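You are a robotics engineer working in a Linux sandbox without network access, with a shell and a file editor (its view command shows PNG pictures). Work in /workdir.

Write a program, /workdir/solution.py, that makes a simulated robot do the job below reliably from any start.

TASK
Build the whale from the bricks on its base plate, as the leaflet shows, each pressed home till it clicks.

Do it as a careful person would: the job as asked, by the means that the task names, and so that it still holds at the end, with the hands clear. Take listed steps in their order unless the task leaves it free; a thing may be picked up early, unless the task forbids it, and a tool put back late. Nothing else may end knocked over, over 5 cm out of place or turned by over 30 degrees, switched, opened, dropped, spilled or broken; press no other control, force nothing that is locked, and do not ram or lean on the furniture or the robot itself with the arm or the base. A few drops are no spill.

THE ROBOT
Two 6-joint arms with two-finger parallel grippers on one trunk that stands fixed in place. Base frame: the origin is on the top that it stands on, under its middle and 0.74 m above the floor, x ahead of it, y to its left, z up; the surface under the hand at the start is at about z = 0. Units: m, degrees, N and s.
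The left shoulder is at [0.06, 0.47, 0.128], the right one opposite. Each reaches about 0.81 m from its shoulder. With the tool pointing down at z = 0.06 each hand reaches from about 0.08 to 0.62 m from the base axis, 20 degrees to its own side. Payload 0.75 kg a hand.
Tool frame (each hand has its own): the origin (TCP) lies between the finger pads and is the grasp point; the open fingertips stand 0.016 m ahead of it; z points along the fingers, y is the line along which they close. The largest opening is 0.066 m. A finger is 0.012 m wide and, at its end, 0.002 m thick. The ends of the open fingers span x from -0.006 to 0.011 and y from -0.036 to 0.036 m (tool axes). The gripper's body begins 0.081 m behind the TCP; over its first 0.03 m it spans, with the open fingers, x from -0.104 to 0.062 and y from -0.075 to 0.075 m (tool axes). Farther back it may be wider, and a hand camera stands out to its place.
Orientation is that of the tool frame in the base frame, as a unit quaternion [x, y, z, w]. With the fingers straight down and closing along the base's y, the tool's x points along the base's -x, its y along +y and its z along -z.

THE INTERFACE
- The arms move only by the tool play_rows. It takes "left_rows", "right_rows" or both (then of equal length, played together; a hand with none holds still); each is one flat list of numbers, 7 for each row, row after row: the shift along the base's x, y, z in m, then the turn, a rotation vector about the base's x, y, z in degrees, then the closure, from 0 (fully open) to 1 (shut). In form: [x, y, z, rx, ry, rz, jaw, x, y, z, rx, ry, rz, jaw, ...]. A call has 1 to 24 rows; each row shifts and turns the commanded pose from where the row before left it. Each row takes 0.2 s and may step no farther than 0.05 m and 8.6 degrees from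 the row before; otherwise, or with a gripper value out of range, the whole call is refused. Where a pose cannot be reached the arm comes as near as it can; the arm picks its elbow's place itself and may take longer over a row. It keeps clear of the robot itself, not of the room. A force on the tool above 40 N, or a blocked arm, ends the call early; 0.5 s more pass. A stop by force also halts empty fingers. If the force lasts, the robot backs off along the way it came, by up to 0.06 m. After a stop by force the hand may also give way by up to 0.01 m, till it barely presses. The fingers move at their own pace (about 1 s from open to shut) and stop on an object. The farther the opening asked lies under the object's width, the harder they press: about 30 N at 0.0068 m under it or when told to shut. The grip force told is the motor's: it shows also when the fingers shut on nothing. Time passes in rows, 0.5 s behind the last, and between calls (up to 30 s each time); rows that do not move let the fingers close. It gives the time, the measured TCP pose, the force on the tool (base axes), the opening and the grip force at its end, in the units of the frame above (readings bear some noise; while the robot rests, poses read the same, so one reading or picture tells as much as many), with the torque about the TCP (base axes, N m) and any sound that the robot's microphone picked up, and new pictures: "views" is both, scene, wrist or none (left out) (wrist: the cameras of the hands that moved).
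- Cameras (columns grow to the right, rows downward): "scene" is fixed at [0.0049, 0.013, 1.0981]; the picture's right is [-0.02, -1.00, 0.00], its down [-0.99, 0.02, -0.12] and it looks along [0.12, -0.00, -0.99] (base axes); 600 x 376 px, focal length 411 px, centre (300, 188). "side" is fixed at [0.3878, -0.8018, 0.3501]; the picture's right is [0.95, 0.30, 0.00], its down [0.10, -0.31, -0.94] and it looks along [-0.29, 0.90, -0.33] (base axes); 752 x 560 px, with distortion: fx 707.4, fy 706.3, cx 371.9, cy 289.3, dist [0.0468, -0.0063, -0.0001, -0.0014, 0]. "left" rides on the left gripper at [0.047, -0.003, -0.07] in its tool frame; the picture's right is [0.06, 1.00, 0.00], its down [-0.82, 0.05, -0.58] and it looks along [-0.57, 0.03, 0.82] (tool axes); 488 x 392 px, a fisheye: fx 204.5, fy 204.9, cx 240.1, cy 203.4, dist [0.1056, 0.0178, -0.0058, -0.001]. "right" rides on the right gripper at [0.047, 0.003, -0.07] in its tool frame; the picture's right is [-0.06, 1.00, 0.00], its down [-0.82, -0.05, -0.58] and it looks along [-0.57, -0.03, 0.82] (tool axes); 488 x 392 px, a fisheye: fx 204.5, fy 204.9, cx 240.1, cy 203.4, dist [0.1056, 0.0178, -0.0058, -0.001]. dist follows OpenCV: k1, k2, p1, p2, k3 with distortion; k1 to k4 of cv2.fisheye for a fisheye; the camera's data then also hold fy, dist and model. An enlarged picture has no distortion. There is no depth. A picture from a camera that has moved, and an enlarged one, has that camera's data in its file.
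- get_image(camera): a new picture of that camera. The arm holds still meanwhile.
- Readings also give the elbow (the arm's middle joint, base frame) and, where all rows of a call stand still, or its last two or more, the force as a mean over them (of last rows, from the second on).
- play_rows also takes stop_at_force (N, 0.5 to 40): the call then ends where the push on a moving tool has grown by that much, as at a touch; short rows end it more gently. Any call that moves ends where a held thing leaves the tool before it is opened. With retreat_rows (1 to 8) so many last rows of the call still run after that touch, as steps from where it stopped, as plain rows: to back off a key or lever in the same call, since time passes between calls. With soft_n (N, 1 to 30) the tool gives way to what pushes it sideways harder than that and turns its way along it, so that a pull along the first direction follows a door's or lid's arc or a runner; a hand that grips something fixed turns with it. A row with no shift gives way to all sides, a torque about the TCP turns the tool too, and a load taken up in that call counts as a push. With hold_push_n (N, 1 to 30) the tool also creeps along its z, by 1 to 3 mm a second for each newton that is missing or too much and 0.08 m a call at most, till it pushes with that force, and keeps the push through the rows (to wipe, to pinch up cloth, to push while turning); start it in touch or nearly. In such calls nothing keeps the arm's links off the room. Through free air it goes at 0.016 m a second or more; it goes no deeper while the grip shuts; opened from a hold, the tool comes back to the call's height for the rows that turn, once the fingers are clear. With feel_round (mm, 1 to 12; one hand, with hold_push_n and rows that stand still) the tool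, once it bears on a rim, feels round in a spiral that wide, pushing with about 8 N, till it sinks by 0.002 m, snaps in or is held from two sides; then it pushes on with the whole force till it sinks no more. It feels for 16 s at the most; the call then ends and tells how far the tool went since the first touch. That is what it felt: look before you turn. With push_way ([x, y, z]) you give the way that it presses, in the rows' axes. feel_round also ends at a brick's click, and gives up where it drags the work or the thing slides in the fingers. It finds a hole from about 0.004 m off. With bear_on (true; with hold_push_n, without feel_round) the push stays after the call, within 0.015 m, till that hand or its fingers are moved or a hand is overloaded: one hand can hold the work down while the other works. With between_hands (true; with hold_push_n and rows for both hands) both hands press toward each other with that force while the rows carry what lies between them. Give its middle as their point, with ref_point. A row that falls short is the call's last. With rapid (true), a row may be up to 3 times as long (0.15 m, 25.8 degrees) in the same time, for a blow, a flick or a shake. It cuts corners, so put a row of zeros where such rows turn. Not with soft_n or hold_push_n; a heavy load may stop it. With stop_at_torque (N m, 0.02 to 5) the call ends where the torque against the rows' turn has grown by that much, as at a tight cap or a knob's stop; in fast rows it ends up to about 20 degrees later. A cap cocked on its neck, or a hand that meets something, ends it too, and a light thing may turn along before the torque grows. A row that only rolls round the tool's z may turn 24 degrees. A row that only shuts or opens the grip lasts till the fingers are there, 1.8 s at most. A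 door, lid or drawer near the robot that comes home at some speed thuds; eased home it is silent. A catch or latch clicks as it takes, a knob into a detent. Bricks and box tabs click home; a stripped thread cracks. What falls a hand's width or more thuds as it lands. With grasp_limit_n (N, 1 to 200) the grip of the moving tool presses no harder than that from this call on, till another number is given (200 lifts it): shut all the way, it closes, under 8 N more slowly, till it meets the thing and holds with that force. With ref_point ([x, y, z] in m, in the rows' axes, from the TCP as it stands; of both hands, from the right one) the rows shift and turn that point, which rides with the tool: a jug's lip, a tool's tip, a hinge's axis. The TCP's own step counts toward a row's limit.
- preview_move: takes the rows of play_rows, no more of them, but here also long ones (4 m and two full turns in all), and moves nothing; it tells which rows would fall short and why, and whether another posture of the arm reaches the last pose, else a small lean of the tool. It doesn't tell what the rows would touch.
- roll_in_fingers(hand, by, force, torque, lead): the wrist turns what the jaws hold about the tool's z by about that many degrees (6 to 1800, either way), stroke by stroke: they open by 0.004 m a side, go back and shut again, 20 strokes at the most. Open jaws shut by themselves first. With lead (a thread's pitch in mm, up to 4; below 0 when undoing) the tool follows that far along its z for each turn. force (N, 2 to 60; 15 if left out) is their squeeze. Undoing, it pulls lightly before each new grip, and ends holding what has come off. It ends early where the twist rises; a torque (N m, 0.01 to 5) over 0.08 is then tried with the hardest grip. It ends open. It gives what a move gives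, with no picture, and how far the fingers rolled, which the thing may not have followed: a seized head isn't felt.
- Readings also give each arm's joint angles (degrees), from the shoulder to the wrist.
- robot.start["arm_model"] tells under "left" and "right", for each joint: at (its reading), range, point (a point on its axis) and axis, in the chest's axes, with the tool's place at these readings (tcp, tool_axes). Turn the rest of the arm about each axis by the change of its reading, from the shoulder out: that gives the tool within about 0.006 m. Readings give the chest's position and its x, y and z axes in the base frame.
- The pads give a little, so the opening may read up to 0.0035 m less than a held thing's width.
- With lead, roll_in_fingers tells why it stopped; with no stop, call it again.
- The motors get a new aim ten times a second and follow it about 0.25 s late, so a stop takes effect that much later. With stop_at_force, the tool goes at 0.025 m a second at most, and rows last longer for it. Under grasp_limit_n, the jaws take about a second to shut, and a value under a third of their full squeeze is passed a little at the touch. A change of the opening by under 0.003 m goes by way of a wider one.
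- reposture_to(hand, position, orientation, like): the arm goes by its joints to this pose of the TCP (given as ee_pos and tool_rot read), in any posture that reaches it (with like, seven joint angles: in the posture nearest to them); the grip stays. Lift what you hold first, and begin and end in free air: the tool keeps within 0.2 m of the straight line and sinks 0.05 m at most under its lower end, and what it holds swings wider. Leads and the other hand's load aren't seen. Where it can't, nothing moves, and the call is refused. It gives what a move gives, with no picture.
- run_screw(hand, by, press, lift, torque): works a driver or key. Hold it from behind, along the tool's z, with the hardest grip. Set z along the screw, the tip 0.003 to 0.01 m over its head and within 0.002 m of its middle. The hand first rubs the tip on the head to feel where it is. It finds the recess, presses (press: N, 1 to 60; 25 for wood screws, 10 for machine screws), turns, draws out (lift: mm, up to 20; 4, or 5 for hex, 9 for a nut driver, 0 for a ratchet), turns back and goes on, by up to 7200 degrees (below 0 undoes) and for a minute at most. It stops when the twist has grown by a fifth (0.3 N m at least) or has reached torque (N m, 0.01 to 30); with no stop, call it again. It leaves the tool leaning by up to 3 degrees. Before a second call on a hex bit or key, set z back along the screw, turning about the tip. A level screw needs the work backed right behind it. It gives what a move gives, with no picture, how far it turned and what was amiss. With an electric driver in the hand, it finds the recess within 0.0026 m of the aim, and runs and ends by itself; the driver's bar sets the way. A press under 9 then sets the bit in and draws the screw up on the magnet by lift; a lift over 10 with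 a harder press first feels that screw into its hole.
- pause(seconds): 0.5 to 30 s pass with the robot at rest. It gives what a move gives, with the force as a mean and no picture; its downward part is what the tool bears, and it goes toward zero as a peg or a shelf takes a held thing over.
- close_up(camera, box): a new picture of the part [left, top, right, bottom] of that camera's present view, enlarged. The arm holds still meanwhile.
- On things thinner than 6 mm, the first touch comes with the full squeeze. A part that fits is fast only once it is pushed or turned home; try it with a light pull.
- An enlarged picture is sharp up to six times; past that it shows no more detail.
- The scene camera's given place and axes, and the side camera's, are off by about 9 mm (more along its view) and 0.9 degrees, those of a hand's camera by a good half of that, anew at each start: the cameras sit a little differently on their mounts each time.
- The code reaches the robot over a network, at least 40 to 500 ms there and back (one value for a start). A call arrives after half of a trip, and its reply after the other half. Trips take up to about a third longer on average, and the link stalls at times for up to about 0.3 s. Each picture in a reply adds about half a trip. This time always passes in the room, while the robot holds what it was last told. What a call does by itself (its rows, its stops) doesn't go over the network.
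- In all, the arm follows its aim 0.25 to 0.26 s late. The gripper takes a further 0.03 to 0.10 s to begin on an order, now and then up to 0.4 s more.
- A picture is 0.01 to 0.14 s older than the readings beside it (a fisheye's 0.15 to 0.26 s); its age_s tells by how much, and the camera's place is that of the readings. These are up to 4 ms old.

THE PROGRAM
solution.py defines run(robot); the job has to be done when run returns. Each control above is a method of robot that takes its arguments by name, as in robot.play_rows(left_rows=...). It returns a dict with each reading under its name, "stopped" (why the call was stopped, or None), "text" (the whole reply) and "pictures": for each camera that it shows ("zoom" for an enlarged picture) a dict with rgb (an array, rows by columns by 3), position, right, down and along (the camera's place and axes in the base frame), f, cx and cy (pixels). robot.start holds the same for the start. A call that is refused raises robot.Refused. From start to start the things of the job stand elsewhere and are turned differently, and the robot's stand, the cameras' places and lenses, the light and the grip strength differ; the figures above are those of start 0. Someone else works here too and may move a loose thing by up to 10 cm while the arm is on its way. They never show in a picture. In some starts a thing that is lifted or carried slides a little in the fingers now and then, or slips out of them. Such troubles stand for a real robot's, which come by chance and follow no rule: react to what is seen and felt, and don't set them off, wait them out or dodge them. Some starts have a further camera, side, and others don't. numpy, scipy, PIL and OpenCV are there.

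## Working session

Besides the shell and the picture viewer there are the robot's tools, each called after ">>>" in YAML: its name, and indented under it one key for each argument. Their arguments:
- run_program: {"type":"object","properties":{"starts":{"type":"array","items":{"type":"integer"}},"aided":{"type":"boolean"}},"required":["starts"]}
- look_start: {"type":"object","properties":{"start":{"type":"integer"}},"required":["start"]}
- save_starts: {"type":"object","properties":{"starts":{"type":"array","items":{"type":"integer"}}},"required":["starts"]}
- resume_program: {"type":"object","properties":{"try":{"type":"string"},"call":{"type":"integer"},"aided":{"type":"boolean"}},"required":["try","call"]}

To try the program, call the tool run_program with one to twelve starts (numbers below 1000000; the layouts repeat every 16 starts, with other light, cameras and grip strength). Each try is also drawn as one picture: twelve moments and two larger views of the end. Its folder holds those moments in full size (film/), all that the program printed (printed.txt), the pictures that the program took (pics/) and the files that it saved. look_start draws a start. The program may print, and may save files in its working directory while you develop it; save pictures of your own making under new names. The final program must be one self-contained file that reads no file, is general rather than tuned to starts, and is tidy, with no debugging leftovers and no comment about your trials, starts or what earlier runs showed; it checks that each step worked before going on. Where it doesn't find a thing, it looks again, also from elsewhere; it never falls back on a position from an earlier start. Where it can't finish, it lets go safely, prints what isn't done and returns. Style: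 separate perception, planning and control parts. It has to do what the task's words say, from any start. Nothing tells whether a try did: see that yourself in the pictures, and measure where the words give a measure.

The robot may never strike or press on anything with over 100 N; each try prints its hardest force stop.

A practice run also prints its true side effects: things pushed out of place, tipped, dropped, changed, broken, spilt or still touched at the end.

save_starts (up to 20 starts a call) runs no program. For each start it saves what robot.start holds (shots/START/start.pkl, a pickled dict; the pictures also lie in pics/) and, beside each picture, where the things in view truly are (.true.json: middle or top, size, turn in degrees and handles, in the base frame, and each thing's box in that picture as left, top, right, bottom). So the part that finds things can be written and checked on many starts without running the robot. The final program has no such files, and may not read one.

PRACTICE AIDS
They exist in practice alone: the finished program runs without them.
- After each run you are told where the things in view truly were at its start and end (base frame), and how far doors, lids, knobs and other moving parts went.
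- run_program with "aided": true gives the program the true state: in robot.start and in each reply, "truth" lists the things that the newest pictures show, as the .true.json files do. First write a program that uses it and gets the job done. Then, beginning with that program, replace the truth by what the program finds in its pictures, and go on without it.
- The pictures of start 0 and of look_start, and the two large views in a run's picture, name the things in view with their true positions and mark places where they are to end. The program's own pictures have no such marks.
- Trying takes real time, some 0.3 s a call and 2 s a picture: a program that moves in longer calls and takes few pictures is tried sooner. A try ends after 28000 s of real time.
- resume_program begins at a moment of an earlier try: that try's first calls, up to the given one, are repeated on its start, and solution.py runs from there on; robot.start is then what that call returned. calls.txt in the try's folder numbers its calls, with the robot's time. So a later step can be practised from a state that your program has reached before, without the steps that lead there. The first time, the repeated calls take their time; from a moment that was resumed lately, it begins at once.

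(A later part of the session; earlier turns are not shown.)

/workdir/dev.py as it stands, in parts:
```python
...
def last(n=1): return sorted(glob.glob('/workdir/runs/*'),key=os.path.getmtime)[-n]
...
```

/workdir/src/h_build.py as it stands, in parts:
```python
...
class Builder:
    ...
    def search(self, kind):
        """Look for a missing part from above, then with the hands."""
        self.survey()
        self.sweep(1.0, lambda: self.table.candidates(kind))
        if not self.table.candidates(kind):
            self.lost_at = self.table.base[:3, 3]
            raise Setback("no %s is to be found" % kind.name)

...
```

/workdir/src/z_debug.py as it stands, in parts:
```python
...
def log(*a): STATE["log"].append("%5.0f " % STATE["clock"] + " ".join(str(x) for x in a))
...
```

>>> run_program:
  starts: [48,49,50,51,52,54,55,56,57,59,60,62]

```text
start 48: the program ran to its end; ended at 748 s after 371 calls; force stops 0; side effects: none; picture: runs/025_start48/film.png
truly, at the start (base frame, m): light green base plate middle [0.243, 0.08, 0.013], turned -110.0 degrees; white two-by-four brick middle [0.048, 0.12, 0.012], turned -106.0 degrees; white two-by-three brick middle [0.362, 0.142, 0.02], turned 29.0 degrees; grey two-by-six building plate middle [0.086, -0.153, 0.005], turned -95.0 degrees; red two-by-two building plate middle [0.339, -0.309, 0.013], turned -118.0 degrees; blue two-by-four building plate middle [-0.009, 0.251, 0.005], turned -97.0 degrees; blue two-by-four brick middle [0.364, -0.056, 0.02], turned 171.0 degrees; blue two-by-two sloped brick middle [0.227, 0.47, 0.012], turned -90.0 degrees; blue two-by-two brick middle [0.184, -0.264, 0.02], turned -56.0 degrees; grey two-by-four building plate middle [0.218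, 0.29, 0.013], turned -92.0 degrees; blue two-by-two sloped brick middle [0.374, 0.296, 0.02], turned -88.0 degrees; light blue round brick middle [0.062, 0.198, 0.012], turned -91.0 degrees; white round plate middle [0.118, -0.012, 0.005], turned 130.0 degrees; building board middle [0.285, 0.02, 0.007], turned -90.0 degrees; whale leaflet middle [0.557, 0.018, 0.133], turned -89.0 degrees
truly, at the end (base frame, m): light green base plate middle [0.245, 0.075, 0.013], turned -111.0 degrees; white two-by-four brick middle [0.234, 0.045, 0.026], turned -111.0 degrees; white two-by-three brick middle [0.254, 0.098, 0.026], turned 69.0 degrees; grey two-by-six building plate middle [0.24, 0.06, 0.039], turned -21.0 degrees; red two-by-two building plate middle [0.229, 0.03, 0.039], turned -111.0 degrees; blue two-by-four building plate middle [0.257, 0.105, 0.039], turned -111.0 degrees; blue two-by-four brick middle [0.234, 0.045, 0.052], turned 69.0 degrees; blue two-by-two sloped brick middle [0.251, 0.09, 0.052], turned 69.0 degrees; blue two-by-two brick middle [0.262, 0.12, 0.052], turned -21.0 degrees; grey two-by-four building plate middle [0.263, 0.12, 0.064], turned -21.0 degrees; blue two-by-two sloped brick middle [0.229, 0.03, 0.071], turned -111.0 degrees; light blue round brick middle [0.24, 0.06, 0.071], turned -111.0 degrees; white round plate middle [0.24, 0.06, 0.084], turned 69.0 degrees
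The whale is built.
clock 747.5

start 49: the program ran to its end; ended at 643 s after 325 calls; force stops 6, the hardest at 55 N; side effects: whale is still touched; picture: runs/025_start49/film.png
truly, at the start (base frame, m): light green base plate middle [0.318, -0.103, 0.013], turned -91.0 degrees; white two-by-four brick middle [0.108, 0.148, 0.012], turned 65.0 degrees; white two-by-three brick middle [0.382, 0.014, 0.02], turned 176.0 degrees; grey two-by-six building plate middle [0.245, -0.34, 0.013], turned -84.0 degrees; red two-by-two building plate middle [0.354, -0.247, 0.013], turned 114.0 degrees; blue two-by-four building plate middle [0.434, 0.115, 0.013], turned 111.0 degrees; blue two-by-four brick middle [0.423, -0.198, 0.02], turned 162.0 degrees; blue two-by-two sloped brick middle [0.321, 0.011, 0.02], turned 176.0 degrees; blue two-by-two brick middle [0.18, -0.046, 0.012], turned 82.0 degrees; grey two-by-four building plate middle [0.376, 0.25, 0.013], turned -5.0 degrees; blue two-by-two sloped brick middle [0.229, -0.204, 0.02], turned 103.0 degrees; light blue round brick middle [0.147, 0.328, 0.012], turned -168.0 degrees; white round plate middle [0.121, -0.288, 0.005], turned -135.0 degrees; building board middle [0.335, -0.1, 0.007], turned -90.0 degrees
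truly, at the end (base frame, m): light green base plate middle [0.428, -0.249, 0.018], turned -150.0 degrees; white two-by-four brick middle [0.455, -0.233, 0.033], turned 30.0 degrees; white two-by-three brick middle [0.407, -0.262, 0.03], turned 30.0 degrees; grey two-by-six building plate middle [0.441, -0.242, 0.045], turned 120.0 degrees; red two-by-two building plate middle [0.468, -0.226, 0.047], turned 120.0 degrees; blue two-by-four building plate middle [0.4, -0.266, 0.042], turned 31.0 degrees; blue two-by-four brick middle [0.454, -0.234, 0.059], turned 30.0 degrees; blue two-by-two sloped brick middle [0.321, 0.011, 0.02], turned 176.0 degrees; blue two-by-two brick middle [0.386, -0.275, 0.055], turned 121.0 degrees; grey two-by-four building plate middle [0.376, 0.25, 0.013], turned -5.0 degrees; blue two-by-two sloped brick middle [0.413, -0.259, 0.056], turned -149.0 degrees; light blue round brick middle [0.147, 0.328, 0.012], turned -168.0 degrees; white round plate middle [0.121, -0.288, 0.005], turned -135.0 degrees; building board middle [0.335, -0.1, 0.007], turned -90.0 degrees; whale leaflet middle [0.61, -0.073, 0.133], turned -89.0 degrees
Setback: the base plate is not where it was
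Setback: the right arm was stopped: stopped in row 7 (right hand): the force on the tool passed its limit at 41 N (the readings are from after the stop); the commanded pose is now the measured one
Setback: the right arm was stopped: stopped in row 6 (right hand): the force on the tool passed its limit at 47 N (the readings are from after the stop); the commanded pose is now the measured one
Setback: the right arm was stopped: stopped in row 7 (right hand): the force on the tool passed its limit at 48 N (the readings are from after the stop); the commanded pose is now the measured one
Setback: the right arm was stopped: stopped in row 6 (right hand): the force on the tool passed its limit at 47 N (the readings are from after the stop); the commanded pose is now the measured one
Setback: the right arm was stopped: stopped in row 6 (right hand): the force on the tool passed its limit at 52 N (the readings are from after the stop); the commanded pose is now the measured one
Stopped: too many setbacks
Setback: the right arm was stopped: stopped in row 6 (right hand): the force on the tool passed its limit at 55 N (the readings are from after the stop); the commanded pose is now the measured one
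Stopped: too many setbacks
Not placed: blue 2x2 brick, grey 2x4 plate, blue sloped brick, light blue round brick, white round plate
clock 643.0

start 50: the program ran to its end; ended at 804 s after 331 calls; force stops 0; side effects: none; picture: runs/025_start50/film.png
truly, at the start (base frame, m): light green base plate middle [0.304, 0.008, 0.013], turned 174.0 degrees; white two-by-four brick middle [0.121, 0.157, 0.012], turned 130.0 degrees; white two-by-three brick middle [0.358, 0.122, 0.02], turned 169.0 degrees; grey two-by-six building plate middle [0.14, -0.087, 0.005], turned -146.0 degrees; red two-by-two building plate middle [0.18, 0.003, 0.005], turned -161.0 degrees; blue two-by-four building plate middle [0.364, 0.479, 0.005], turned 8.0 degrees; blue two-by-four brick middle [0.092, -0.245, 0.012], turned -120.0 degrees; blue two-by-two sloped brick middle [0.169, 0.373, 0.012], turned -115.0 degrees; blue two-by-two brick middle [0.317, -0.313, 0.02], turned 30.0 degrees; grey two-by-four building plate middle [0.268, 0.155, 0.013], turned -155.0 degrees; blue two-by-two sloped brick middle [0.405, 0.371, 0.02], turned -152.0 degrees; light blue round brick middle [0.414, 0.186, 0.02], turned -172.0 degrees; white round plate middle [0.405, -0.291, 0.013], turned 135.0 degrees; building board middle [0.335, 0.02, 0.007], turned -90.0 degrees; whale leaflet middle [0.599, 0.012, 0.133], turned -92.0 degrees
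truly, at the end (base frame, m): light green base plate middle [0.303, 0.003, 0.013], turned 174.0 degrees; white two-by-four brick middle [0.271, 0.006, 0.026], turned 174.0 degrees; white two-by-three brick middle [0.327, 0.0, 0.026], turned 174.0 degrees; grey two-by-six building plate middle [0.287, 0.004, 0.039], turned -96.0 degrees; red two-by-two building plate middle [0.256, 0.008, 0.039], turned -6.0 degrees; blue two-by-four building plate middle [0.335, -0.001, 0.039], turned -6.0 degrees; blue two-by-four brick middle [0.271, 0.006, 0.052], turned 174.0 degrees; blue two-by-two sloped brick middle [0.169, 0.373, 0.012], turned -115.0 degrees; blue two-by-two brick middle [0.351, -0.002, 0.052], turned -6.0 degrees; grey two-by-four building plate middle [0.351, -0.002, 0.065], turned 84.0 degrees; blue two-by-two sloped brick middle [0.319, 0.001, 0.052], turned -6.0 degrees; light blue round brick middle [0.414, 0.186, 0.02], turned -172.0 degrees; white round plate middle [0.405, -0.291, 0.013], turned 135.0 degrees
Setback: the fingers don't get down beside the blue sloped brick
Setback: the fingers don't get down beside the blue sloped brick
Setback: the fingers don't get down beside the blue sloped brick
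Setback: no blue sloped brick can be taken
Setback: the fingers don't get down beside the blue sloped brick
Setback: no blue sloped brick can be taken
Stopped: too many setbacks
Not placed: blue sloped brick, light blue round brick, white round plate
clock 803.8

start 51: the program ran to its end; ended at 707 s after 370 calls; force stops 0; side effects: none; picture: runs/025_start51/film.png
truly, at the start (base frame, m): light green base plate middle [0.281, 0.034, 0.013], turned 165.0 degrees; white two-by-four brick middle [0.331, 0.247, 0.02], turned -128.0 degrees; white two-by-three brick middle [0.217, 0.252, 0.02], turned -81.0 degrees; grey two-by-six building plate middle [0.192, -0.204, 0.013], turned -83.0 degrees; red two-by-two building plate middle [0.202, -0.107, 0.013], turned -108.0 degrees; blue two-by-four building plate middle [0.275, 0.167, 0.013], turned -26.0 degrees; blue two-by-four brick middle [0.302, -0.084, 0.02], turned -81.0 degrees; blue two-by-two sloped brick middle [0.393, 0.339, 0.02], turned 162.0 degrees; blue two-by-two brick middle [0.342, 0.147, 0.02], turned 3.0 degrees; grey two-by-four building plate middle [-0.005, 0.174, 0.005], turned 119.0 degrees; blue two-by-two sloped brick middle [0.223, 0.535, 0.012], turned -113.0 degrees; light blue round brick middle [0.193, 0.188, 0.02], turned -98.0 degrees; white round plate middle [0.365, -0.23, 0.013], turned -63.0 degrees; building board middle [0.285, 0.07, 0.007], turned -90.0 degrees; whale leaflet middle [0.546, 0.051, 0.133], turned -91.0 degrees; yellow travel box middle [0.14, 0.07, -0.179], turned -90.0 degrees
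truly, at the end (base frame, m): light green base plate middle [0.289, 0.03, 0.013], turned 165.0 degrees; white two-by-four brick middle [0.319, 0.022, 0.026], turned -15.0 degrees; white two-by-three brick middle [0.265, 0.037, 0.026], turned -15.0 degrees; grey two-by-six building plate middle [0.304, 0.026, 0.039], turned -105.0 degrees; red two-by-two building plate middle [0.335, 0.018, 0.039], turned -15.0 degrees; blue two-by-four building plate middle [0.258, 0.039, 0.039], turned -15.0 degrees; blue two-by-four brick middle [0.32, 0.022, 0.052], turned -15.0 degrees; blue two-by-two sloped brick middle [0.335, 0.018, 0.071], turned -15.0 degrees; blue two-by-two brick middle [0.242, 0.043, 0.052], turned 75.0 degrees; grey two-by-four building plate middle [0.242, 0.043, 0.065], turned 75.0 degrees; blue two-by-two sloped brick middle [0.273, 0.035, 0.052], turned 165.0 degrees; light blue round brick middle [0.304, 0.026, 0.071], turned -15.0 degrees; white round plate middle [0.304, 0.026, 0.084], turned 75.0 degrees
truly, parts that move: yellow travel box left outer wall turns from 90 (shut) to 0 (open) degrees: 0 at the start, 0 to 0 on the way, 0 at the end; yellow travel box left front ear turns from 90 (shut) to 0 (open) degrees: -0 at the start, -0 to -0 on the way, -0 at the end; yellow travel box right outer wall turns from 90 (shut) to 0 (open) degrees: 0 at the start, 0 to 0 on the way, 0 at the end; yellow travel box right front ear turns from 90 (shut) to 0 (open) degrees: -0 at the start, -0 to -0 on the way, -0 at the end; yellow travel box front wall turns from 90 (shut) to 0 (open) degrees: 0 at the start, 0 to 0 on the way, 0 at the end
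The whale is built.
clock 706.5

start 52: the program ran to its end; ended at 748 s after 366 calls; force stops 0; side effects: none; picture: runs/025_start52/film.png
truly, at the start (base frame, m): light green base plate middle [0.228, -0.015, 0.013], turned 100.0 degrees; white two-by-four brick middle [0.328, 0.316, 0.02], turned -124.0 degrees; white two-by-three brick middle [0.228, 0.295, 0.02], turned -163.0 degrees; grey two-by-six building plate middle [0.364, 0.001, 0.013], turned 100.0 degrees; red two-by-two building plate middle [0.223, -0.335, 0.013], turned -36.0 degrees; blue two-by-four building plate middle [0.012, 0.188, 0.005], turned 126.0 degrees; blue two-by-four brick middle [0.274, -0.185, 0.02], turned -120.0 degrees; blue two-by-two sloped brick middle [0.268, 0.496, 0.012], turned -73.0 degrees; blue two-by-two brick middle [0.199, -0.14, 0.02], turned -24.0 degrees; grey two-by-four building plate middle [0.382, 0.163, 0.013], turned 123.0 degrees; blue two-by-two sloped brick middle [0.109, 0.084, 0.012], turned 69.0 degrees; light blue round brick middle [0.291, 0.114, 0.02], turned 33.0 degrees; white round plate middle [0.106, -0.079, 0.005], turned 54.0 degrees; whale leaflet middle [0.54, 0.044, 0.133], turned -90.0 degrees; building board middle [0.289, 0.003, 0.007], turned -90.0 degrees
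truly, at the end (base frame, m): light green base plate middle [0.23, -0.018, 0.013], turned 100.0 degrees; white two-by-four brick middle [0.225, 0.014, 0.026], turned 100.0 degrees; white two-by-three brick middle [0.234, -0.041, 0.026], turned 100.0 degrees; grey two-by-six building plate middle [0.227, -0.002, 0.039], turned -170.0 degrees; red two-by-two building plate middle [0.222, 0.03, 0.039], turned 10.0 degrees; blue two-by-four building plate middle [0.236, -0.049, 0.039], turned 100.0 degrees; blue two-by-four brick middle [0.225, 0.014, 0.052], turned -80.0 degrees; blue two-by-two sloped brick middle [0.233, -0.033, 0.052], turned -80.0 degrees; blue two-by-two brick middle [0.238, -0.065, 0.052], turned 10.0 degrees; grey two-by-four building plate middle [0.239, -0.065, 0.064], turned 10.0 degrees; blue two-by-two sloped brick middle [0.222, 0.03, 0.071], turned 100.0 degrees; light blue round brick middle [0.227, -0.002, 0.071], turned 10.0 degrees; white round plate middle [0.228, -0.002, 0.084], turned 100.0 degrees
Setback: the grey 2x4 plate does not find its studs
The whale is built.
clock 747.6

start 54: the program ran to its end; ended at 874 s after 458 calls; force stops 0; side effects: none; picture: runs/025_start54/film.png
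truly, at the start (base frame, m): light green base plate middle [0.3, -0.035, 0.013], turned -132.0 degrees; white two-by-four brick middle [0.391, 0.239, 0.02], turned 85.0 degrees; white two-by-three brick middle [0.333, 0.336, 0.02], turned 39.0 degrees; grey two-by-six building plate middle [0.325, -0.334, 0.013], turned -66.0 degrees; red two-by-two building plate middle [0.113, 0.018, 0.005], turned 35.0 degrees; blue two-by-four building plate middle [0.18, 0.051, 0.013], turned -91.0 degrees; blue two-by-four brick middle [0.179, -0.347, 0.02], turned -95.0 degrees; blue two-by-two sloped brick middle [0.254, 0.437, 0.012], turned 4.0 degrees; blue two-by-two brick middle [0.253, -0.196, 0.02], turned 25.0 degrees; grey two-by-four building plate middle [0.338, 0.156, 0.013], turned 61.0 degrees; blue two-by-two sloped brick middle [0.026, 0.232, 0.012], turned -47.0 degrees; light blue round brick middle [0.035, 0.075, 0.012], turned -90.0 degrees; white round plate middle [0.38, -0.211, 0.013], turned 83.0 degrees; building board middle [0.285, -0.03, 0.007], turned -90.0 degrees; whale leaflet middle [0.546, -0.033, 0.133], turned -92.0 degrees
truly, at the end (base frame, m): light green base plate middle [0.305, -0.035, 0.013], turned -132.0 degrees; white two-by-four brick middle [0.283, -0.059, 0.026], turned 48.0 degrees; white two-by-three brick middle [0.321, -0.017, 0.026], turned 48.0 degrees; grey two-by-six building plate middle [0.294, -0.047, 0.039], turned -42.0 degrees; red two-by-two building plate middle [0.272, -0.071, 0.039], turned 48.0 degrees; blue two-by-four building plate middle [0.326, -0.011, 0.039], turned -132.0 degrees; blue two-by-four brick middle [0.283, -0.059, 0.052], turned -132.0 degrees; blue two-by-two sloped brick middle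 [0.315, -0.023, 0.052], turned 48.0 degrees; blue two-by-two brick middle [0.337, 0.0, 0.052], turned 48.0 degrees; grey two-by-four building plate middle [0.337, 0.0, 0.065], turned 138.0 degrees; blue two-by-two sloped brick middle [0.272, -0.071, 0.071], turned -132.0 degrees; light blue round brick middle [0.294, -0.047, 0.071], turned 138.0 degrees; white round plate middle [0.294, -0.047, 0.084], turned 48.0 degrees
Setback: the white 2x4 brick does not find its studs
The whale is built.
clock 873.8

start 55: the program ran to its end; ended at 1068 s after 488 calls; force stops 0; side effects: none; picture: runs/025_start55/film.png
truly, at the start (base frame, m): light green base plate middle [0.309, -0.037, 0.013], turned 103.0 degrees; white two-by-four brick middle [0.341, 0.301, 0.02], turned 31.0 degrees; white two-by-three brick middle [0.431, 0.136, 0.02], turned 72.0 degrees; grey two-by-six building plate middle [0.4, -0.283, 0.013], turned 158.0 degrees; red two-by-two building plate middle [0.178, 0.078, 0.005], turned 94.0 degrees; blue two-by-four building plate middle [0.254, 0.105, 0.013], turned -139.0 degrees; blue two-by-four brick middle [0.438, -0.173, 0.02], turned 73.0 degrees; blue two-by-two sloped brick middle [0.375, 0.49, 0.012], turned 42.0 degrees; blue two-by-two brick middle [0.092, -0.106, 0.012], turned -175.0 degrees; grey two-by-four building plate middle [0.027, 0.155, 0.005], turned -143.0 degrees; blue two-by-two sloped brick middle [0.142, 0.209, 0.012], turned -59.0 degrees; light blue round brick middle [0.32, 0.181, 0.02], turned 54.0 degrees; white round plate middle [0.222, -0.326, 0.013], turned 162.0 degrees; building board middle [0.335, 0.02, 0.007], turned -90.0 degrees; whale leaflet middle [0.607, 0.001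, 0.133], turned -92.0 degrees
truly, at the end (base frame, m): light green base plate middle [0.303, -0.032, 0.013], turned 106.0 degrees; white two-by-four brick middle [0.294, -0.001, 0.026], turned -74.0 degrees; white two-by-three brick middle [0.309, -0.055, 0.026], turned 106.0 degrees; grey two-by-six building plate middle [0.298, -0.016, 0.039], turned -164.0 degrees; red two-by-two building plate middle [0.29, 0.014, 0.039], turned 16.0 degrees; blue two-by-four building plate middle [0.312, -0.062, 0.039], turned -74.0 degrees; blue two-by-four brick middle [0.294, -0.001, 0.052], turned 106.0 degrees; blue two-by-two sloped brick middle [0.307, -0.047, 0.052], turned -74.0 degrees; blue two-by-two brick middle [0.316, -0.078, 0.052], turned -164.0 degrees; grey two-by-four building plate middle [0.316, -0.078, 0.065], turned -164.0 degrees; blue two-by-two sloped brick middle [0.29, 0.015, 0.071], turned 106.0 degrees; light blue round brick middle [0.298, -0.016, 0.071], turned 16.0 degrees; white round plate middle [0.298, -0.016, 0.084], turned -74.0 degrees
Setback: the blue sloped brick has slid too far in the fingers
Setback: the fingers don't get down beside the blue sloped brick
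The whale is built.
clock 1068.0

start 56: the program ran to its end; ended at 1187 s after 555 calls; force stops 0; side effects: none; picture: runs/025_start56/film.png
truly, at the start (base frame, m): light green base plate middle [0.273, -0.027, 0.013], turned -103.0 degrees; white two-by-four brick middle [0.354, 0.139, 0.02], turned 173.0 degrees; white two-by-three brick middle [0.155, 0.104, 0.012], turned -118.0 degrees; grey two-by-six building plate middle [0.393, -0.27, 0.013], turned 67.0 degrees; red two-by-two building plate middle [0.412, -0.09, 0.013], turned 180.0 degrees; blue two-by-four building plate middle [0.38, 0.476, 0.005], turned 10.0 degrees; blue two-by-four brick middle [0.421, -0.171, 0.02], turned -28.0 degrees; blue two-by-two sloped brick middle [0.205, 0.465, 0.012], turned -179.0 degrees; blue two-by-two brick middle [0.259, -0.297, 0.02], turned -134.0 degrees; grey two-by-four building plate middle [0.406, 0.24, 0.013], turned -112.0 degrees; blue two-by-two sloped brick middle [0.239, 0.141, 0.02], turned 66.0 degrees; light blue round brick middle [0.145, 0.205, 0.012], turned 96.0 degrees; white round plate middle [0.406, -0.038, 0.013], turned 76.0 degrees; building board middle [0.335, 0.02, 0.007], turned -90.0 degrees; whale leaflet middle [0.612, 0.049, 0.133], turned -90.0 degrees
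truly, at the end (base frame, m): light green base plate middle [0.271, -0.039, 0.013], turned -101.0 degrees; white two-by-four brick middle [0.265, -0.07, 0.026], turned 79.0 degrees; white two-by-three brick middle [0.276, -0.016, 0.026], turned -101.0 degrees; grey two-by-six building plate middle [0.268, -0.055, 0.039], turned -11.0 degrees; red two-by-two building plate middle [0.261, -0.086, 0.039], turned 169.0 degrees; blue two-by-four building plate middle [0.277, -0.008, 0.039], turned -101.0 degrees; blue two-by-four brick middle [0.265, -0.07, 0.052], turned -101.0 degrees; blue two-by-two sloped brick middle [0.274, -0.023, 0.052], turned 78.0 degrees; blue two-by-two brick middle [0.281, 0.008, 0.052], turned -101.0 degrees; grey two-by-four building plate middle [0.281, 0.008, 0.064], turned -11.0 degrees; blue two-by-two sloped brick middle [0.261, -0.086, 0.071], turned -101.0 degrees; light blue round brick middle [0.268, -0.055, 0.071], turned 79.0 degrees; white round plate middle [0.268, -0.055, 0.084], turned 79.0 degrees
Setback: the blue 2x4 plate does not find its studs
Setback: the blue 2x4 plate does not find its studs
Setback: the blue sloped brick has slid too far in the fingers
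The whale is built.
clock 1186.4

start 57: the program ran to its end; ended at 1509 s after 559 calls; force stops 0; side effects: none; picture: runs/025_start57/film.png
truly, at the start (base frame, m): light green base plate middle [0.368, 0.058, 0.013], turned -29.0 degrees; white two-by-four brick middle [0.239, 0.484, 0.012], turned 5.0 degrees; white two-by-three brick middle [0.234, 0.244, 0.02], turned 155.0 degrees; grey two-by-six building plate middle [0.404, -0.185, 0.013], turned 12.0 degrees; red two-by-two building plate middle [0.423, -0.109, 0.013], turned -21.0 degrees; blue two-by-four building plate middle [0.488, 0.469, 0.005], turned -167.0 degrees; blue two-by-four brick middle [0.31, -0.102, 0.02], turned -20.0 degrees; blue two-by-two sloped brick middle [0.403, 0.371, 0.02], turned -48.0 degrees; blue two-by-two brick middle [0.358, -0.335, 0.02], turned 13.0 degrees; grey two-by-four building plate middle [0.32, 0.361, 0.013], turned 143.0 degrees; blue two-by-two sloped brick middle [0.116, 0.162, 0.012], turned -23.0 degrees; light blue round brick middle [0.406, 0.207, 0.02], turned 35.0 degrees; white round plate middle [0.088, -0.125, 0.005], turned -87.0 degrees; building board middle [0.335, 0.02, 0.007], turned -90.0 degrees; whale leaflet middle [0.608, 0.043, 0.133], turned -92.0 degrees
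truly, at the end (base frame, m): light green base plate middle [0.368, 0.054, 0.013], turned -28.0 degrees; white two-by-four brick middle [0.34, 0.07, 0.026], turned -28.0 degrees; white two-by-three brick middle [0.389, 0.043, 0.026], turned 152.0 degrees; grey two-by-six building plate middle [0.354, 0.062, 0.039], turned 62.0 degrees; red two-by-two building plate middle [0.423, -0.109, 0.013], turned -21.0 degrees; blue two-by-four building plate middle [0.488, 0.469, 0.005], turned -167.0 degrees; blue two-by-four brick middle [0.31, -0.102, 0.02], turned -20.0 degrees; blue two-by-two sloped brick middle [0.403, 0.371, 0.02], turned -48.0 degrees; blue two-by-two brick middle [0.358, -0.335, 0.02], turned 13.0 degrees; grey two-by-four building plate middle [0.32, 0.361, 0.013], turned 143.0 degrees; blue two-by-two sloped brick middle [0.116, 0.162, 0.012], turned -23.0 degrees; light blue round brick middle [0.406, 0.207, 0.02], turned 35.0 degrees; white round plate middle [0.088, -0.125, 0.005], turned -87.0 degrees; building board middle [0.335, 0.02, 0.007], turned -90.0 degrees; whale leaflet middle [0.608, 0.043, 0.133], turned -92.0 degrees
Setback: the fingers don't get down beside the white 2x3 brick
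Setback: no blue 2x4 plate can be taken
Setback: no blue 2x4 plate can be taken

start 59: the program ran to its end; ended at 640 s after 218 calls; force stops 0; side effects: none; picture: runs/025_start59/film.png
truly, at the start (base frame, m): light green base plate middle [0.373, -0.017, 0.013], turned 81.0 degrees; white two-by-four brick middle [0.227, 0.176, 0.02], turned -87.0 degrees; white two-by-three brick middle [0.085, 0.117, 0.012], turned -47.0 degrees; grey two-by-six building plate middle [0.15, -0.149, 0.005], turned 145.0 degrees; red two-by-two building plate middle [0.259, 0.089, 0.013], turned 172.0 degrees; blue two-by-four building plate middle [0.215, 0.495, 0.005], turned -110.0 degrees; blue two-by-four brick middle [0.142, -0.036, 0.012], turned -22.0 degrees; blue two-by-two sloped brick middle [0.428, 0.491, 0.012], turned 25.0 degrees; blue two-by-two brick middle [0.344, -0.333, 0.02], turned -139.0 degrees; grey two-by-four building plate middle [0.319, 0.368, 0.013], turned -105.0 degrees; blue two-by-two sloped brick middle [0.299, 0.269, 0.02], turned 97.0 degrees; light blue round brick middle [0.391, 0.147, 0.02], turned 121.0 degrees; white round plate middle [0.386, -0.24, 0.013], turned -52.0 degrees; building board middle [0.335, 0.02, 0.007], turned -90.0 degrees; whale leaflet middle [0.603, 0.027, 0.133], turned -87.0 degrees
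truly, at the end (base frame, m): light green base plate middle [0.374, -0.015, 0.013], turned 81.0 degrees; white two-by-four brick middle [0.368, -0.046, 0.026], turned -99.0 degrees; white two-by-three brick middle [0.378, 0.009, 0.026], turned -99.0 degrees; grey two-by-six building plate middle [0.371, -0.031, 0.039], turned -9.0 degrees; red two-by-two building plate middle [0.259, 0.089, 0.013], turned 172.0 degrees; blue two-by-four building plate middle [0.215, 0.495, 0.005], turned -110.0 degrees; blue two-by-four brick middle [0.142, -0.036, 0.012], turned -22.0 degrees; blue two-by-two sloped brick middle [0.428, 0.491, 0.012], turned 25.0 degrees; blue two-by-two brick middle [0.344, -0.333, 0.02], turned -139.0 degrees; grey two-by-four building plate middle [0.319, 0.368, 0.013], turned -105.0 degrees; blue two-by-two sloped brick middle [0.299, 0.269, 0.02], turned 97.0 degrees; light blue round brick middle [0.391, 0.147, 0.02], turned 121.0 degrees; white round plate middle [0.386, -0.24, 0.013], turned -52.0 degrees
Setback: the fingers don't get down beside the blue 2x4 plate
Setback: the fingers don't get down beside the blue 2x4 plate
Setback: the fingers don't get down beside the blue 2x4 plate
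Setback: the fingers don't get down beside the blue 2x4 plate
Setback: no blue 2x4 plate can be taken
Setback: no blue 2x4 plate can be taken
Stopped: too many setbacks
Not placed: blue 2x4 plate, red 2x2 plate, blue 2x4 brick, blue sloped brick, blue 2x2 brick, grey 2x4 plate, blue sloped brick, light blue round brick, white round plate
clock 640.2

start 60: the program ran to its end; ended at 492 s after 250 calls; force stops 5, the hardest at 52 N; side effects: whale is still touched; whale is still touched; picture: runs/025_start60/film.png
truly, at the start (base frame, m): light green base plate middle [0.356, 0.009, 0.013], turned -84.0 degrees; white two-by-four brick middle [0.348, 0.184, 0.02], turned -51.0 degrees; white two-by-three brick middle [0.241, 0.358, 0.02], turned -108.0 degrees; grey two-by-six building plate middle [0.161, 0.004, 0.005], turned 74.0 degrees; red two-by-two building plate middle [0.128, 0.118, 0.005], turned 36.0 degrees; blue two-by-four building plate middle [0.26, 0.282, 0.013], turned -78.0 degrees; blue two-by-four brick middle [0.45, -0.11, 0.02], turned 77.0 degrees; blue two-by-two sloped brick middle [0.363, 0.428, 0.02], turned 69.0 degrees; blue two-by-two brick middle [0.425, -0.188, 0.02], turned 85.0 degrees; grey two-by-four building plate middle [0.07, 0.23, 0.005], turned 41.0 degrees; blue two-by-two sloped brick middle [0.153, 0.19, 0.012], turned -68.0 degrees; light blue round brick middle [0.417, 0.223, 0.02], turned 134.0 degrees; white round plate middle [0.213, -0.165, 0.015], turned 41.0 degrees; building board middle [0.342, 0.054, 0.007], turned -89.0 degrees; whale leaflet middle [0.612, 0.09, 0.133], turned -87.0 degrees
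truly, at the end (base frame, m): light green base plate middle [0.314, 0.109, 0.013], turned -12.0 degrees; white two-by-four brick middle [0.283, 0.115, 0.026], turned -12.0 degrees; white two-by-three brick middle [0.338, 0.104, 0.026], turned -12.0 degrees; grey two-by-six building plate middle [0.299, 0.112, 0.039], turned -102.0 degrees; red two-by-two building plate middle [0.268, 0.119, 0.039], turned 78.0 degrees; blue two-by-four building plate middle [0.346, 0.102, 0.039], turned -12.0 degrees; blue two-by-four brick middle [0.283, 0.115, 0.052], turned 168.0 degrees; blue two-by-two sloped brick middle [0.28, 0.107, 0.075], turned -61.0 degrees; blue two-by-two brick middle [0.425, -0.188, 0.02], turned 85.0 degrees; grey two-by-four building plate middle [0.07, 0.23, 0.005], turned 41.0 degrees; blue two-by-two sloped brick middle [0.153, 0.19, 0.012], turned -68.0 degrees; light blue round brick middle [0.417, 0.223, 0.02], turned 134.0 degrees; white round plate middle [0.213, -0.165, 0.015], turned 41.0 degrees; building board middle [0.342, 0.054, 0.007], turned -89.0 degrees; whale leaflet middle [0.612, 0.09, 0.133], turned -87.0 degrees
Setback: the blue sloped brick has slid too far in the fingers
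Setback: the left arm was stopped: stopped in row 9 (left hand): the force on the tool passed its limit at 42 N (the readings are from after the stop); the commanded pose is now the measured one
Setback: the left hand did not get where it was sent
Setback: the left arm was stopped: stopped in row 5 (left hand): the force on the tool passed its limit at 41 N (the readings are from after the stop); the commanded pose is now the measured one
Setback: the left arm was stopped: stopped in row 5 (left hand): the force on the tool passed its limit at 52 N (the readings are from after the stop); the commanded pose is now the measured one
Setback: the left arm was stopped: stopped in row 5 (left hand): the force on the tool passed its limit at 42 N (the readings are from after the stop); the commanded pose is now the measured one
Stopped: too many setbacks
Setback: the left arm was stopped: stopped in row 6 (left hand): the force on the tool passed its limit at 45 N (the readings are from after the stop); the commanded pose is now the measured one
Stopped: too many setbacks
Not placed: blue sloped brick, blue 2x2 brick, grey 2x4 plate, blue sloped brick, light blue round brick, white round plate
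clock 492.1

start 62: the program ran to its end; ended at 1208 s after 550 calls; force stops 0; side effects: none; picture: runs/025_start62/film.png
truly, at the start (base frame, m): light green base plate middle [0.4, -0.047, 0.013], turned 94.0 degrees; white two-by-four brick middle [0.325, 0.157, 0.02], turned 8.0 degrees; white two-by-three brick middle [0.067, 0.148, 0.012], turned -121.0 degrees; grey two-by-six building plate middle [0.409, -0.246, 0.013], turned -113.0 degrees; red two-by-two building plate middle [0.351, -0.344, 0.013], turned -36.0 degrees; blue two-by-four building plate middle [0.432, 0.095, 0.013], turned 117.0 degrees; blue two-by-four brick middle [0.231, -0.243, 0.02], turned 105.0 degrees; blue two-by-two sloped brick middle [0.42, 0.183, 0.02], turned -69.0 degrees; blue two-by-two brick middle [0.169, 0.033, 0.012], turned 91.0 degrees; grey two-by-four building plate middle [0.144, 0.26, 0.005], turned 54.0 degrees; blue two-by-two sloped brick middle [0.243, -0.024, 0.02], turned 140.0 degrees; light blue round brick middle [0.329, 0.475, 0.012], turned 22.0 degrees; white round plate middle [0.312, -0.155, 0.013], turned 53.0 degrees; building board middle [0.335, 0.02, 0.007], turned -90.0 degrees; whale leaflet middle [0.606, 0.044, 0.133], turned -89.0 degrees
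truly, at the end (base frame, m): light green base plate middle [0.386, -0.084, 0.013], turned 95.0 degrees; white two-by-four brick middle [0.388, -0.115, 0.026], turned -85.0 degrees; white two-by-three brick middle [0.384, -0.06, 0.026], turned -85.0 degrees; grey two-by-six building plate middle [0.387, -0.099, 0.039], turned -175.0 degrees; red two-by-two building plate middle [0.389, -0.131, 0.039], turned 5.0 degrees; blue two-by-four building plate middle [0.383, -0.052, 0.039], turned 95.0 degrees; blue two-by-four brick middle [0.388, -0.115, 0.052], turned 95.0 degrees; blue two-by-two sloped brick middle [0.39, -0.131, 0.071], turned -85.0 degrees; blue two-by-two brick middle [0.382, -0.036, 0.052], turned 94.0 degrees; grey two-by-four building plate middle [0.382, -0.035, 0.064], turned 5.0 degrees; blue two-by-two sloped brick middle [0.384, -0.067, 0.052], turned 95.0 degrees; light blue round brick middle [0.387, -0.099, 0.071], turned -86.0 degrees; white round plate middle [0.387, -0.099, 0.084], turned 95.0 degrees
Setback: the red 2x2 plate slipped out of the fingers
Setback: the blue sloped brick has slid too far in the fingers
The whale is built.
clock 1207.7
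```

```bash
cd /workdir
sed -n '/==== STEP 7/,$p' runs/025_start49/log.txt | sed 's/  */ /g' | cut -c1-170 | grep -v "#[0-9]* \(held\|seat\)$" | sed -n '1,75p'
```

```text
 528 ==== STEP 7 blue 2x2 brick
 528 travel right (184 -49 66.4 y-8 t0.0)
 535 follow right n23 miss (-1.1 -0.5 -0.5 | 0.5 0.1 -0.3) F [ 0.2 -2.4 -1.2]
 535 rim (9.0 0.1 0.0 | 0.0 0.0 0.0)
 535 #84 scan
 535 scan [blue 2x2 brick 1.74 (190 -47 -0.1 y81 t0.5)]
 535 plan right open 0.046 centred True direct True
 538 follow right n5 miss (2.0 0.2 0.1 | 0.1 0.3 0.2) F [-1.2 -4.7 -1.9]
 538 #85 take
 538 take 0.71 (-0.6 -0.7 0.7 | -0.0 0.2 -0.2) [-1.81 0.35 -0.18 1.26 1.44 0.7 ]
 540 follow right n5 miss (-0.3 -1.2 -0.2 | -0.1 0.0 -0.1) F [ 0.4 1.2 -0.2]
 542 grip 30.4 (-0.4 -1.3 -0.3 | -0.2 0.0 -0.1)
 543 follow right n3 miss (-0.6 -0.7 1.1 | 0.2 -0.1 0.0) F [ 1.7 7. -1.7]
 543 held 0.65 slid (0.3 0.1 0.7 | -0.5 1.5 -0.0) at [0.5 0.06 9.17]
 543 travel right (319 -149 86.6 y90 t1.5)
 550 follow right n24 miss (-0.5 -0.4 -1.3 | -0.1 -0.6 0.2) F [-2.4 -1.6 -1.5]
 550 held 0.57 slid (0.1 -0.4 3.8 | 0.9 -1.4 0.0) at [ 0.56 -0.38 12.95]
 550 hover 0.51 False (-0.2 -0.0 -0.2 | 0.0 0.1 -0.0) [-1.81 0.36 -0.19 1.25 1.44 0.69]
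 550 lies (-0.9 -0.7 35.2 | -1.4 0.5 -0.3) aside 1.21
 556 follow right n7 miss (-1.0 -0.3 -0.1 | 0.1 0.1 -0.1) F [3.1 3.7 0.8]
 556 held 0.51 slid (0.0 0.3 -0.0 | -0.6 0.0 -0.2) at [ 0.57 -0.1 12.92]
 556 base 0.45 moved (-0.2 0.2 0.0 | 0.3 -0.1 0.1)
 556 lies (-0.8 2.8 8.4 | 0.9 -0.4 0.3) aside 2.97
 562 hop way [ 0. 0.56 0. 0.69 -0.55 -0.01] left [-0.01 -0.12 -0.03 -0.03 0.18 0.18] F [-0.8 -1.7 4.6]
 562 held 0.57 slid (-0.1 -0.3 0.1 | 0.8 -0.2 0.4) at [ 0.48 -0.43 12.99]
 562 base 0.46 moved (-0.2 -0.0 -0.3 | -0.2 -0.1 -0.1)
 562 lies (-0.5 -0.1 3.5 | 0.1 -0.2 -0.1) aside 0.55
 566 press 18 F [-1.2 -2.5 18.2] click False
 566 held 0.37 slid (1.9 0.9 1.5 | -2.3 5.5 -0.6) at [ 2.36 0.5 14.51]
 566 base 0.45 moved (-0.3 0.1 0.1 | 0.1 0.3 0.0)
 566 lies (0.7 1.9 -1.3 | 5.9 -2.4 0.6) aside 2.19
 571 follow right n5 miss (-1.0 0.9 4.1 | 0.5 -0.4 -0.0) F [ 3. 3.7 -3.8]
 571 held 0.52 slid (-1.6 -0.6 -2.1 | 1.5 -5.4 -0.2) at [ 0.8 -0.07 12.41]
 571 base 0.22 moved (2.8 -0.8 2.9 | -0.4 0.1 -0.2)
 571 SETBACK the base plate is not where it was
 577 follow right n4 miss (1.0 0.8 -1.0 | -0.0 -0.0 -0.2) F [ 1.1 -1. -3.2]
 577 put down (376 -244 8.0 y120 t0.0)
 577 travel right (377 -244 57.8 y29 t0.1)
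 583 follow right n19 miss (1.5 -0.6 -0.8 | 0.3 0.2 -0.1) F [ 0.9 0.7 -1.4]
 583 held 0.56 slid (-0.9 -0.6 0.9 | 1.6 -0.6 1.2) at [-0.06 -0.66 13.26]
 583 rim (-7.5 -0.1 0.0 | 0.0 0.0 0.0)
 583 scan []
 583 heard: click
 591 SETBACK the right arm was stopped: stopped in row 7 (right hand): the force on the tool passed its limit at 41 N (the readings are from after the stop); the commande
 594 follow right n4 miss (1.0 0.3 3.1 | 0.5 -0.7 0.3) F [ 0.8 0.7 -2.9]
 594 put down (388 -268 8.0 y120 t0.0)
 594 travel right (388 -268 58.7 y31 t1.7)
 596 follow right n5 miss (2.3 -2.0 -0.7 | -0.3 0.2 -0.5) F [-2.6 0.1 -0.5]
 596 held 0.56 slid (1.2 -0.2 -4.5 | 1.0 -1.3 0.1) at [ 1.17 -0.9 8.8 ]
 596 rim (9.5 0.1 0.0 | 0.0 0.0 0.0)
 596 scan []
 596 heard: pop, click
 603 SETBACK the right arm was stopped: stopped in row 6 (right hand): the force on the tool passed its limit at 47 N (the readings are from after the stop); the commande
 606 follow right n4 miss (0.9 1.0 3.7 | 0.5 -0.7 0.3) F [ 1.7 1.6 -2.4]
 606 put down (388 -280 8.0 y120 t0.0)
 606 travel right (389 -279 54.2 y31 t3.2)
 608 follow right n4 miss (-0.3 -0.4 -1.3 | -0.0 -0.1 -0.2) F [ 2.1 0.4 -1.4]
 608 held 0.54 slid (0.5 -0.2 -2.5 | 1.3 -1.9 0.4) at [ 1.65 -1.11 6.33]
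 608 rim (1.0 0.0 0.0 | 0.0 0.0 0.0)
 608 scan []
 608 heard: pop
 616 SETBACK the right arm was stopped: stopped in row 7 (right hand): the force on the tool passed its limit at 48 N (the readings are from after the stop); the commande
 618 follow right n4 miss (0.9 0.5 3.9 | 0.3 -0.7 0.1) F [ 5.5 2.6 -1. ]
 618 put down (388 -280 8.0 y120 t0.0)
 618 travel right (389 -278 51.7 y31 t5.4)
 621 follow right n4 miss (2.6 0.3 -1.3 | 0.3 -0.4 -0.2) F [-5.6 -2.8 -1.5]
 621 held 0.56 slid (0.0 0.2 -0.5 | -0.6 -1.5 0.1) at [ 1.67 -0.91 5.79]
 621 rim (-14.5 -0.2 0.0 | 0.0 0.0 0.0)
 621 scan []
 628 SETBACK the right arm was stopped: stopped in row 6 (right hand): the force on the tool passed its limit at 47 N (the readings are from after the stop); the commande
 631 follow right n4 miss (0.5 0.2 3.6 | 0.2 -0.5 -0.1) F [ 1. 1.2 -2. ]
 631 put down (388 -280 8.0 y120 t0.0)
 631 travel right (390 -278 51.1 y31 t6.2)
 633 follow right n4 miss (3.8 2.5 0.8 | 0.4 -0.6 0.2) F [-4.5 -2.9 -2. ]
 633 held 0.57 slid (-0.1 0.1 0.1 | -0.5 -0.7 -0.1) at [ 1.53 -0.78 5.87]
```

```bash
cd /workdir; cat > t34.py <<'EOF'
import re,glob,sys
# every hard press while the part is held: before / after
for r in sorted(glob.glob('runs/%s_*'%sys.argv[1])):
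    L=open(r+'/log.txt').read().split('\n');step=None;last=None;out=[];hops=0;sure=False
    for i,l in enumerate(L):
        if '==== STEP' in l: step=l.split()[3];hops=0;sure=False
        if 'SURE' in l: sure=True
        if 'hover' in l: sure=False
        if 'hop way' in l: hops+=1
        m=re.search(r'lies \((\S+) (\S+) (\S+) \|.*aside (\S+)',l)
        if m: last=m.groups()
        m=re.search(r'press (\d+) F.*click (\w+)',l)
        if m and int(m[1])>2:
            nxt=next((re.search(r'lies \((\S+) (\S+) (\S+) \|.*aside (\S+)',x) for x in L[i:i+12] if 'lies' in x),None)
            out.append((step,('P' if sure else 'p')+m[1]+('!' if m[2]=='True' else '(%s/%s>%s/%s)'%(last[2],last[3][:3],nxt and nxt[3],nxt and nxt[4][:3])),hops));hops=0
    s='';prev=None
    for st,t,h in out:
        s+=(' |%s:'%st if st!=prev else '')+' h%d %s'%(h,t);prev=st
    print(r[-2:],s)
EOF
python3 t34.py 025
```

```text
48  |0: h3 p29! |1: h2 p24! |2: h1 p4(3.4/0.1>3.1/0.2) h1 P22! |3: h2 p24! |4: h1 p18! |5: h1 p29! |6: h3 p18! h1 P22! |7: h2 p18! |8: h3 p18! |9: h1 p18(3.4/1.1>3.4/1.1) h0 p33(3.4/1.1>3.5/1.2) h1 P22(3.0/0.9>0.3/0.6) h1 P28! |10: h1 p18(3.3/0.1>-0.3/0.5) h0 p33! |11: h1 p18!
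49  |0: h1 p29! |1: h3 p24(3.8/0.1>0.7/0.0) h0 p33! |2: h1 p4(3.2/0.2>3.0/0.1) h1 P22! |3: h1 p24! |4: h1 p18(3.2/0.9>2.6/0.9) h0 p33(2.6/0.9>2.6/0.9) h1 P22! |5: h1 p29! |6: h3 p18(4.4/0.5>0.4/0.8) h0 p33(0.4/0.8>-0.2/0.3) h0 p33! |7: h1 p18(3.5/0.5>-1.3/2.1)
50  |0: h3 p29! |1: h1 p24! |2: h0 p4(3.9/0.2>4.0/0.4) h1 P22! |3: h2 p24! |4: h1 p18! |5: h2 p29! |6: h1 p18! h1 P22! |7: h1 p18! |8: h1 p18!
51  |0: h1 p29! |1: h1 p24! |2: h5 p4(3.6/0.2>3.7/0.4) h1 P22! |3: h1 p24! |4: h2 p18! |5: h2 p29! |6: h7 p18(3.5/0.6>-0.0/0.3) h0 p33! h1 P22! |7: h1 p18(3.4/0.2>0.2/0.5) h0 p33! |8: h1 p18! |9: h0 p18! |10: h1 p18! |11: h2 p18!
52  |0: h1 p29! |1: h1 p24! |2: h1 p4(3.1/0.2>2.9/0.1) h1 P22! |3: h3 p24! |4: h1 p18! |5: h1 p29! |6: h1 p18! |7: h1 p18(3.7/0.5>3.5/1.0) h0 p33! |8: h18 p18! |9: h1 p18! |10: h2 p18(3.9/0.5>-0.2/0.1) h0 p33! |11: h1 p18!
54  |0: h20 p29! |1: h1 p24! |2: h17 p4(3.2/0.1>3.0/0.0) h1 P22! |3: h1 p24! |4: h1 p18! |5: h2 p29! |6: h2 p18! |7: h5 p18! |8: h2 p18! |9: h2 p18(3.0/0.2>0.5/0.7) h0 p33! |10: h2 p18(3.7/0.4>0.6/0.7) h0 p33! |11: h2 p18!
55  |0: h2 p29! |1: h3 p24! |2: h2 p4(3.2/0.1>2.6/0.1) h1 P22! |3: h1 p24! |4: h9 p18! |5: h1 p29! |6: h2 p18! |7: h1 p18(3.4/0.9>3.2/1.3) h0 p33(3.2/1.3>3.2/0.9) h1 P22! |8: h1 p18! |9: h2 p18(3.6/1.8>1.0/1.3) h0 p33! |10: h1 p18! |11: h0 p18!
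56  |0: h2 p29! |1: h1 p24! |2: h2 p4(3.1/0.2>2.8/0.1) h1 P22! |3: h36 p24! |4: h2 p18! |5: h2 p29! |6: h1 p18! h1 P22! |7: h4 p18(2.8/0.4>-0.3/1.2) h0 p33! |8: h5 p18! |9: h7 p18(3.2/0.2>0.3/0.3) h0 p33! |10: h1 p18! |11: h2 p18!
57  |0: h5 p29! |1: h4 p24! |2: h1 p4(3.5/0.0>3.0/0.1) h1 P22!
59  |0: h2 p29! |1: h1 p24! |2: h1 p4(3.2/0.2>2.7/0.2) h1 P22!
60  |0: h2 p29! |1: h2 p24! |2: h1 p4(3.0/0.1>2.8/0.0) h1 P22! |3: h2 p24! |4: h1 p18! |5: h1 p29!
62  |0: h2 p29! |1: h15 p24(3.9/0.3>0.8/0.1) h0 p33! |2: h1 p4(3.7/0.3>3.7/0.3) h1 P22! |3: h2 p24(3.5/0.2>0.1/0.0) h0 p33! |4: h2 p18! |5: h12 p29! |6: h3 p18(3.5/0.5>-0.1/0.5) h0 p33! |7: h3 p18(3.0/0.2>-0.0/0.4) h0 p33! |8: h1 p18! |9: h2 p18(3.2/0.6>0.2/0.9) h0 p33! |10: h2 p18(3.5/0.1>0.5/0.1) h0 p33(0.5/0.1>0.4/0.0) h1 P22! |11: h2 p18!
```

```bash
cd /workdir; for s in 55 56 60 62; do echo "== $s"; grep -B22 -m1 "slid too far" runs/025_start$s/log.txt | sed 's/  */ /g' | cut -c1-120 | grep -E "#|held|lies|grip|SETB|hover|press" | tail -12; done
```

```text
== 55
 520 press 2 F [-1. 6.8 4.8] click False
 528 #75 scan
 531 #76 take
 535 grip 30.8 (-0.5 -0.6 1.3 | -0.3 0.0 -0.3)
 536 #77 held
 536 held 0.79 slid (-0.8 0.1 -0.2 | -0.2 -0.0 -0.3) at [-1.07 0.1 6.68]
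 541 #78 held
 541 held 0.57 slid (-0.1 -0.2 0.2 | 0.5 -0.1 0.1) at [-1.15 -0.06 6.86]
 541 hover 0.63 False (-1.1 -1.8 -0.0 | 0.1 0.1 0.7) [-1.65 -0.24 0.06 2.42 1.52 1.82]
 541 lies (-2.2 1.2 29.7 | -0.7 0.4 -0.8) aside 2.77
 541 SETBACK the blue sloped brick has slid too far in the fingers
== 56
 900 #146 scan
 904 #147 take
 908 grip 30.5 (0.6 -0.5 -0.7 | -0.2 0.1 -0.1)
 910 #148 held
 910 held 0.77 slid (-0.7 -0.1 0.6 | 0.3 0.1 -0.1) at [-0.18 -0.14 9.5 ]
 920 #149 held
 920 held 0.75 slid (0.0 0.2 0.1 | -0.3 0.1 -0.2) at [-0.15 0.02 9.55]
 920 hover 0.61 False (-2.7 -9.5 -0.4 | -0.8 0.4 -1.8) [-0.89 -0.32 0.26 -0.39 0.85 -1.98]
 920 lies (-12.1 1.3 22.5 | 0.5 0.5 2.2) aside 12.72
 920 SETBACK the blue sloped brick has slid too far in the fingers
== 60
 404 hover 0.63 False (-0.6 -0.2 -0.1 | -0.2 0.0 0.0) [ 0.21 -0.02 0.14 -0.35 1.52 2.92]
 404 lies (0.9 2.4 39.3 | -0.1 0.6 0.1) aside 2.59
 408 #65 held
 408 held 0.49 slid (-0.8 -0.1 -0.7 | 0.1 -2.5 0.4) at [-0.73 -0.01 8.65]
 408 lies (2.6 0.5 4.4 | 0.2 -3.5 -0.3) aside 2.73
 411 #66 held
 411 held 0.40 slid (0.5 -0.6 -0.2 | 1.4 0.8 0.9) at [-0.22 -0.61 8.42]
 411 lies (0.6 -1.3 5.3 | -1.7 0.2 -1.1) aside 1.74
 415 #67 held
 415 held 0.43 slid (8.9 0.0 -1.1 | 1.0 -22.7 -0.5) at [ 8.64 -0.61 7.35]
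 415 lies (-7.9 -0.8 5.0 | -1.9 -22.1 -0.5) aside 9.01
 415 SETBACK the blue sloped brick has slid too far in the fingers
== 62
 721 held 0.70 slid (1.6 -0.1 0.2 | -0.2 -0.3 0.1) at [ 1.6 -0.14 8.5 ]
 725 #105 held
 725 held 0.60 slid (-0.2 -0.3 0.3 | 0.8 -0.0 0.0) at [ 1.43 -0.45 8.83]
 725 hover 0.61 False (-1.6 -0.0 0.0 | 0.1 0.0 0.0) [ 1.03 0.15 -0.1 -2.27 -0.46 -2.36]
 725 lies (-2.4 -3.7 36.3 | -1.0 0.3 -0.5) aside 4.53
 731 #106 held
 731 held 0.65 slid (0.2 0.0 -0.5 | -0.2 -0.1 0.1) at [ 1.65 -0.42 8.37]
 731 lies (8.0 0.6 10.0 | -0.2 -1.7 0.0) aside 8.02
 734 #107 held
 734 held 0.53 slid (8.1 -0.6 -0.8 | 2.0 -22.6 0.2) at [ 9.72 -0.97 7.56]
 734 lies (-8.0 -0.9 4.4 | -1.9 -21.8 -0.9) aside 9.12
 734 SETBACK the blue sloped brick has slid too far in the fingers
```

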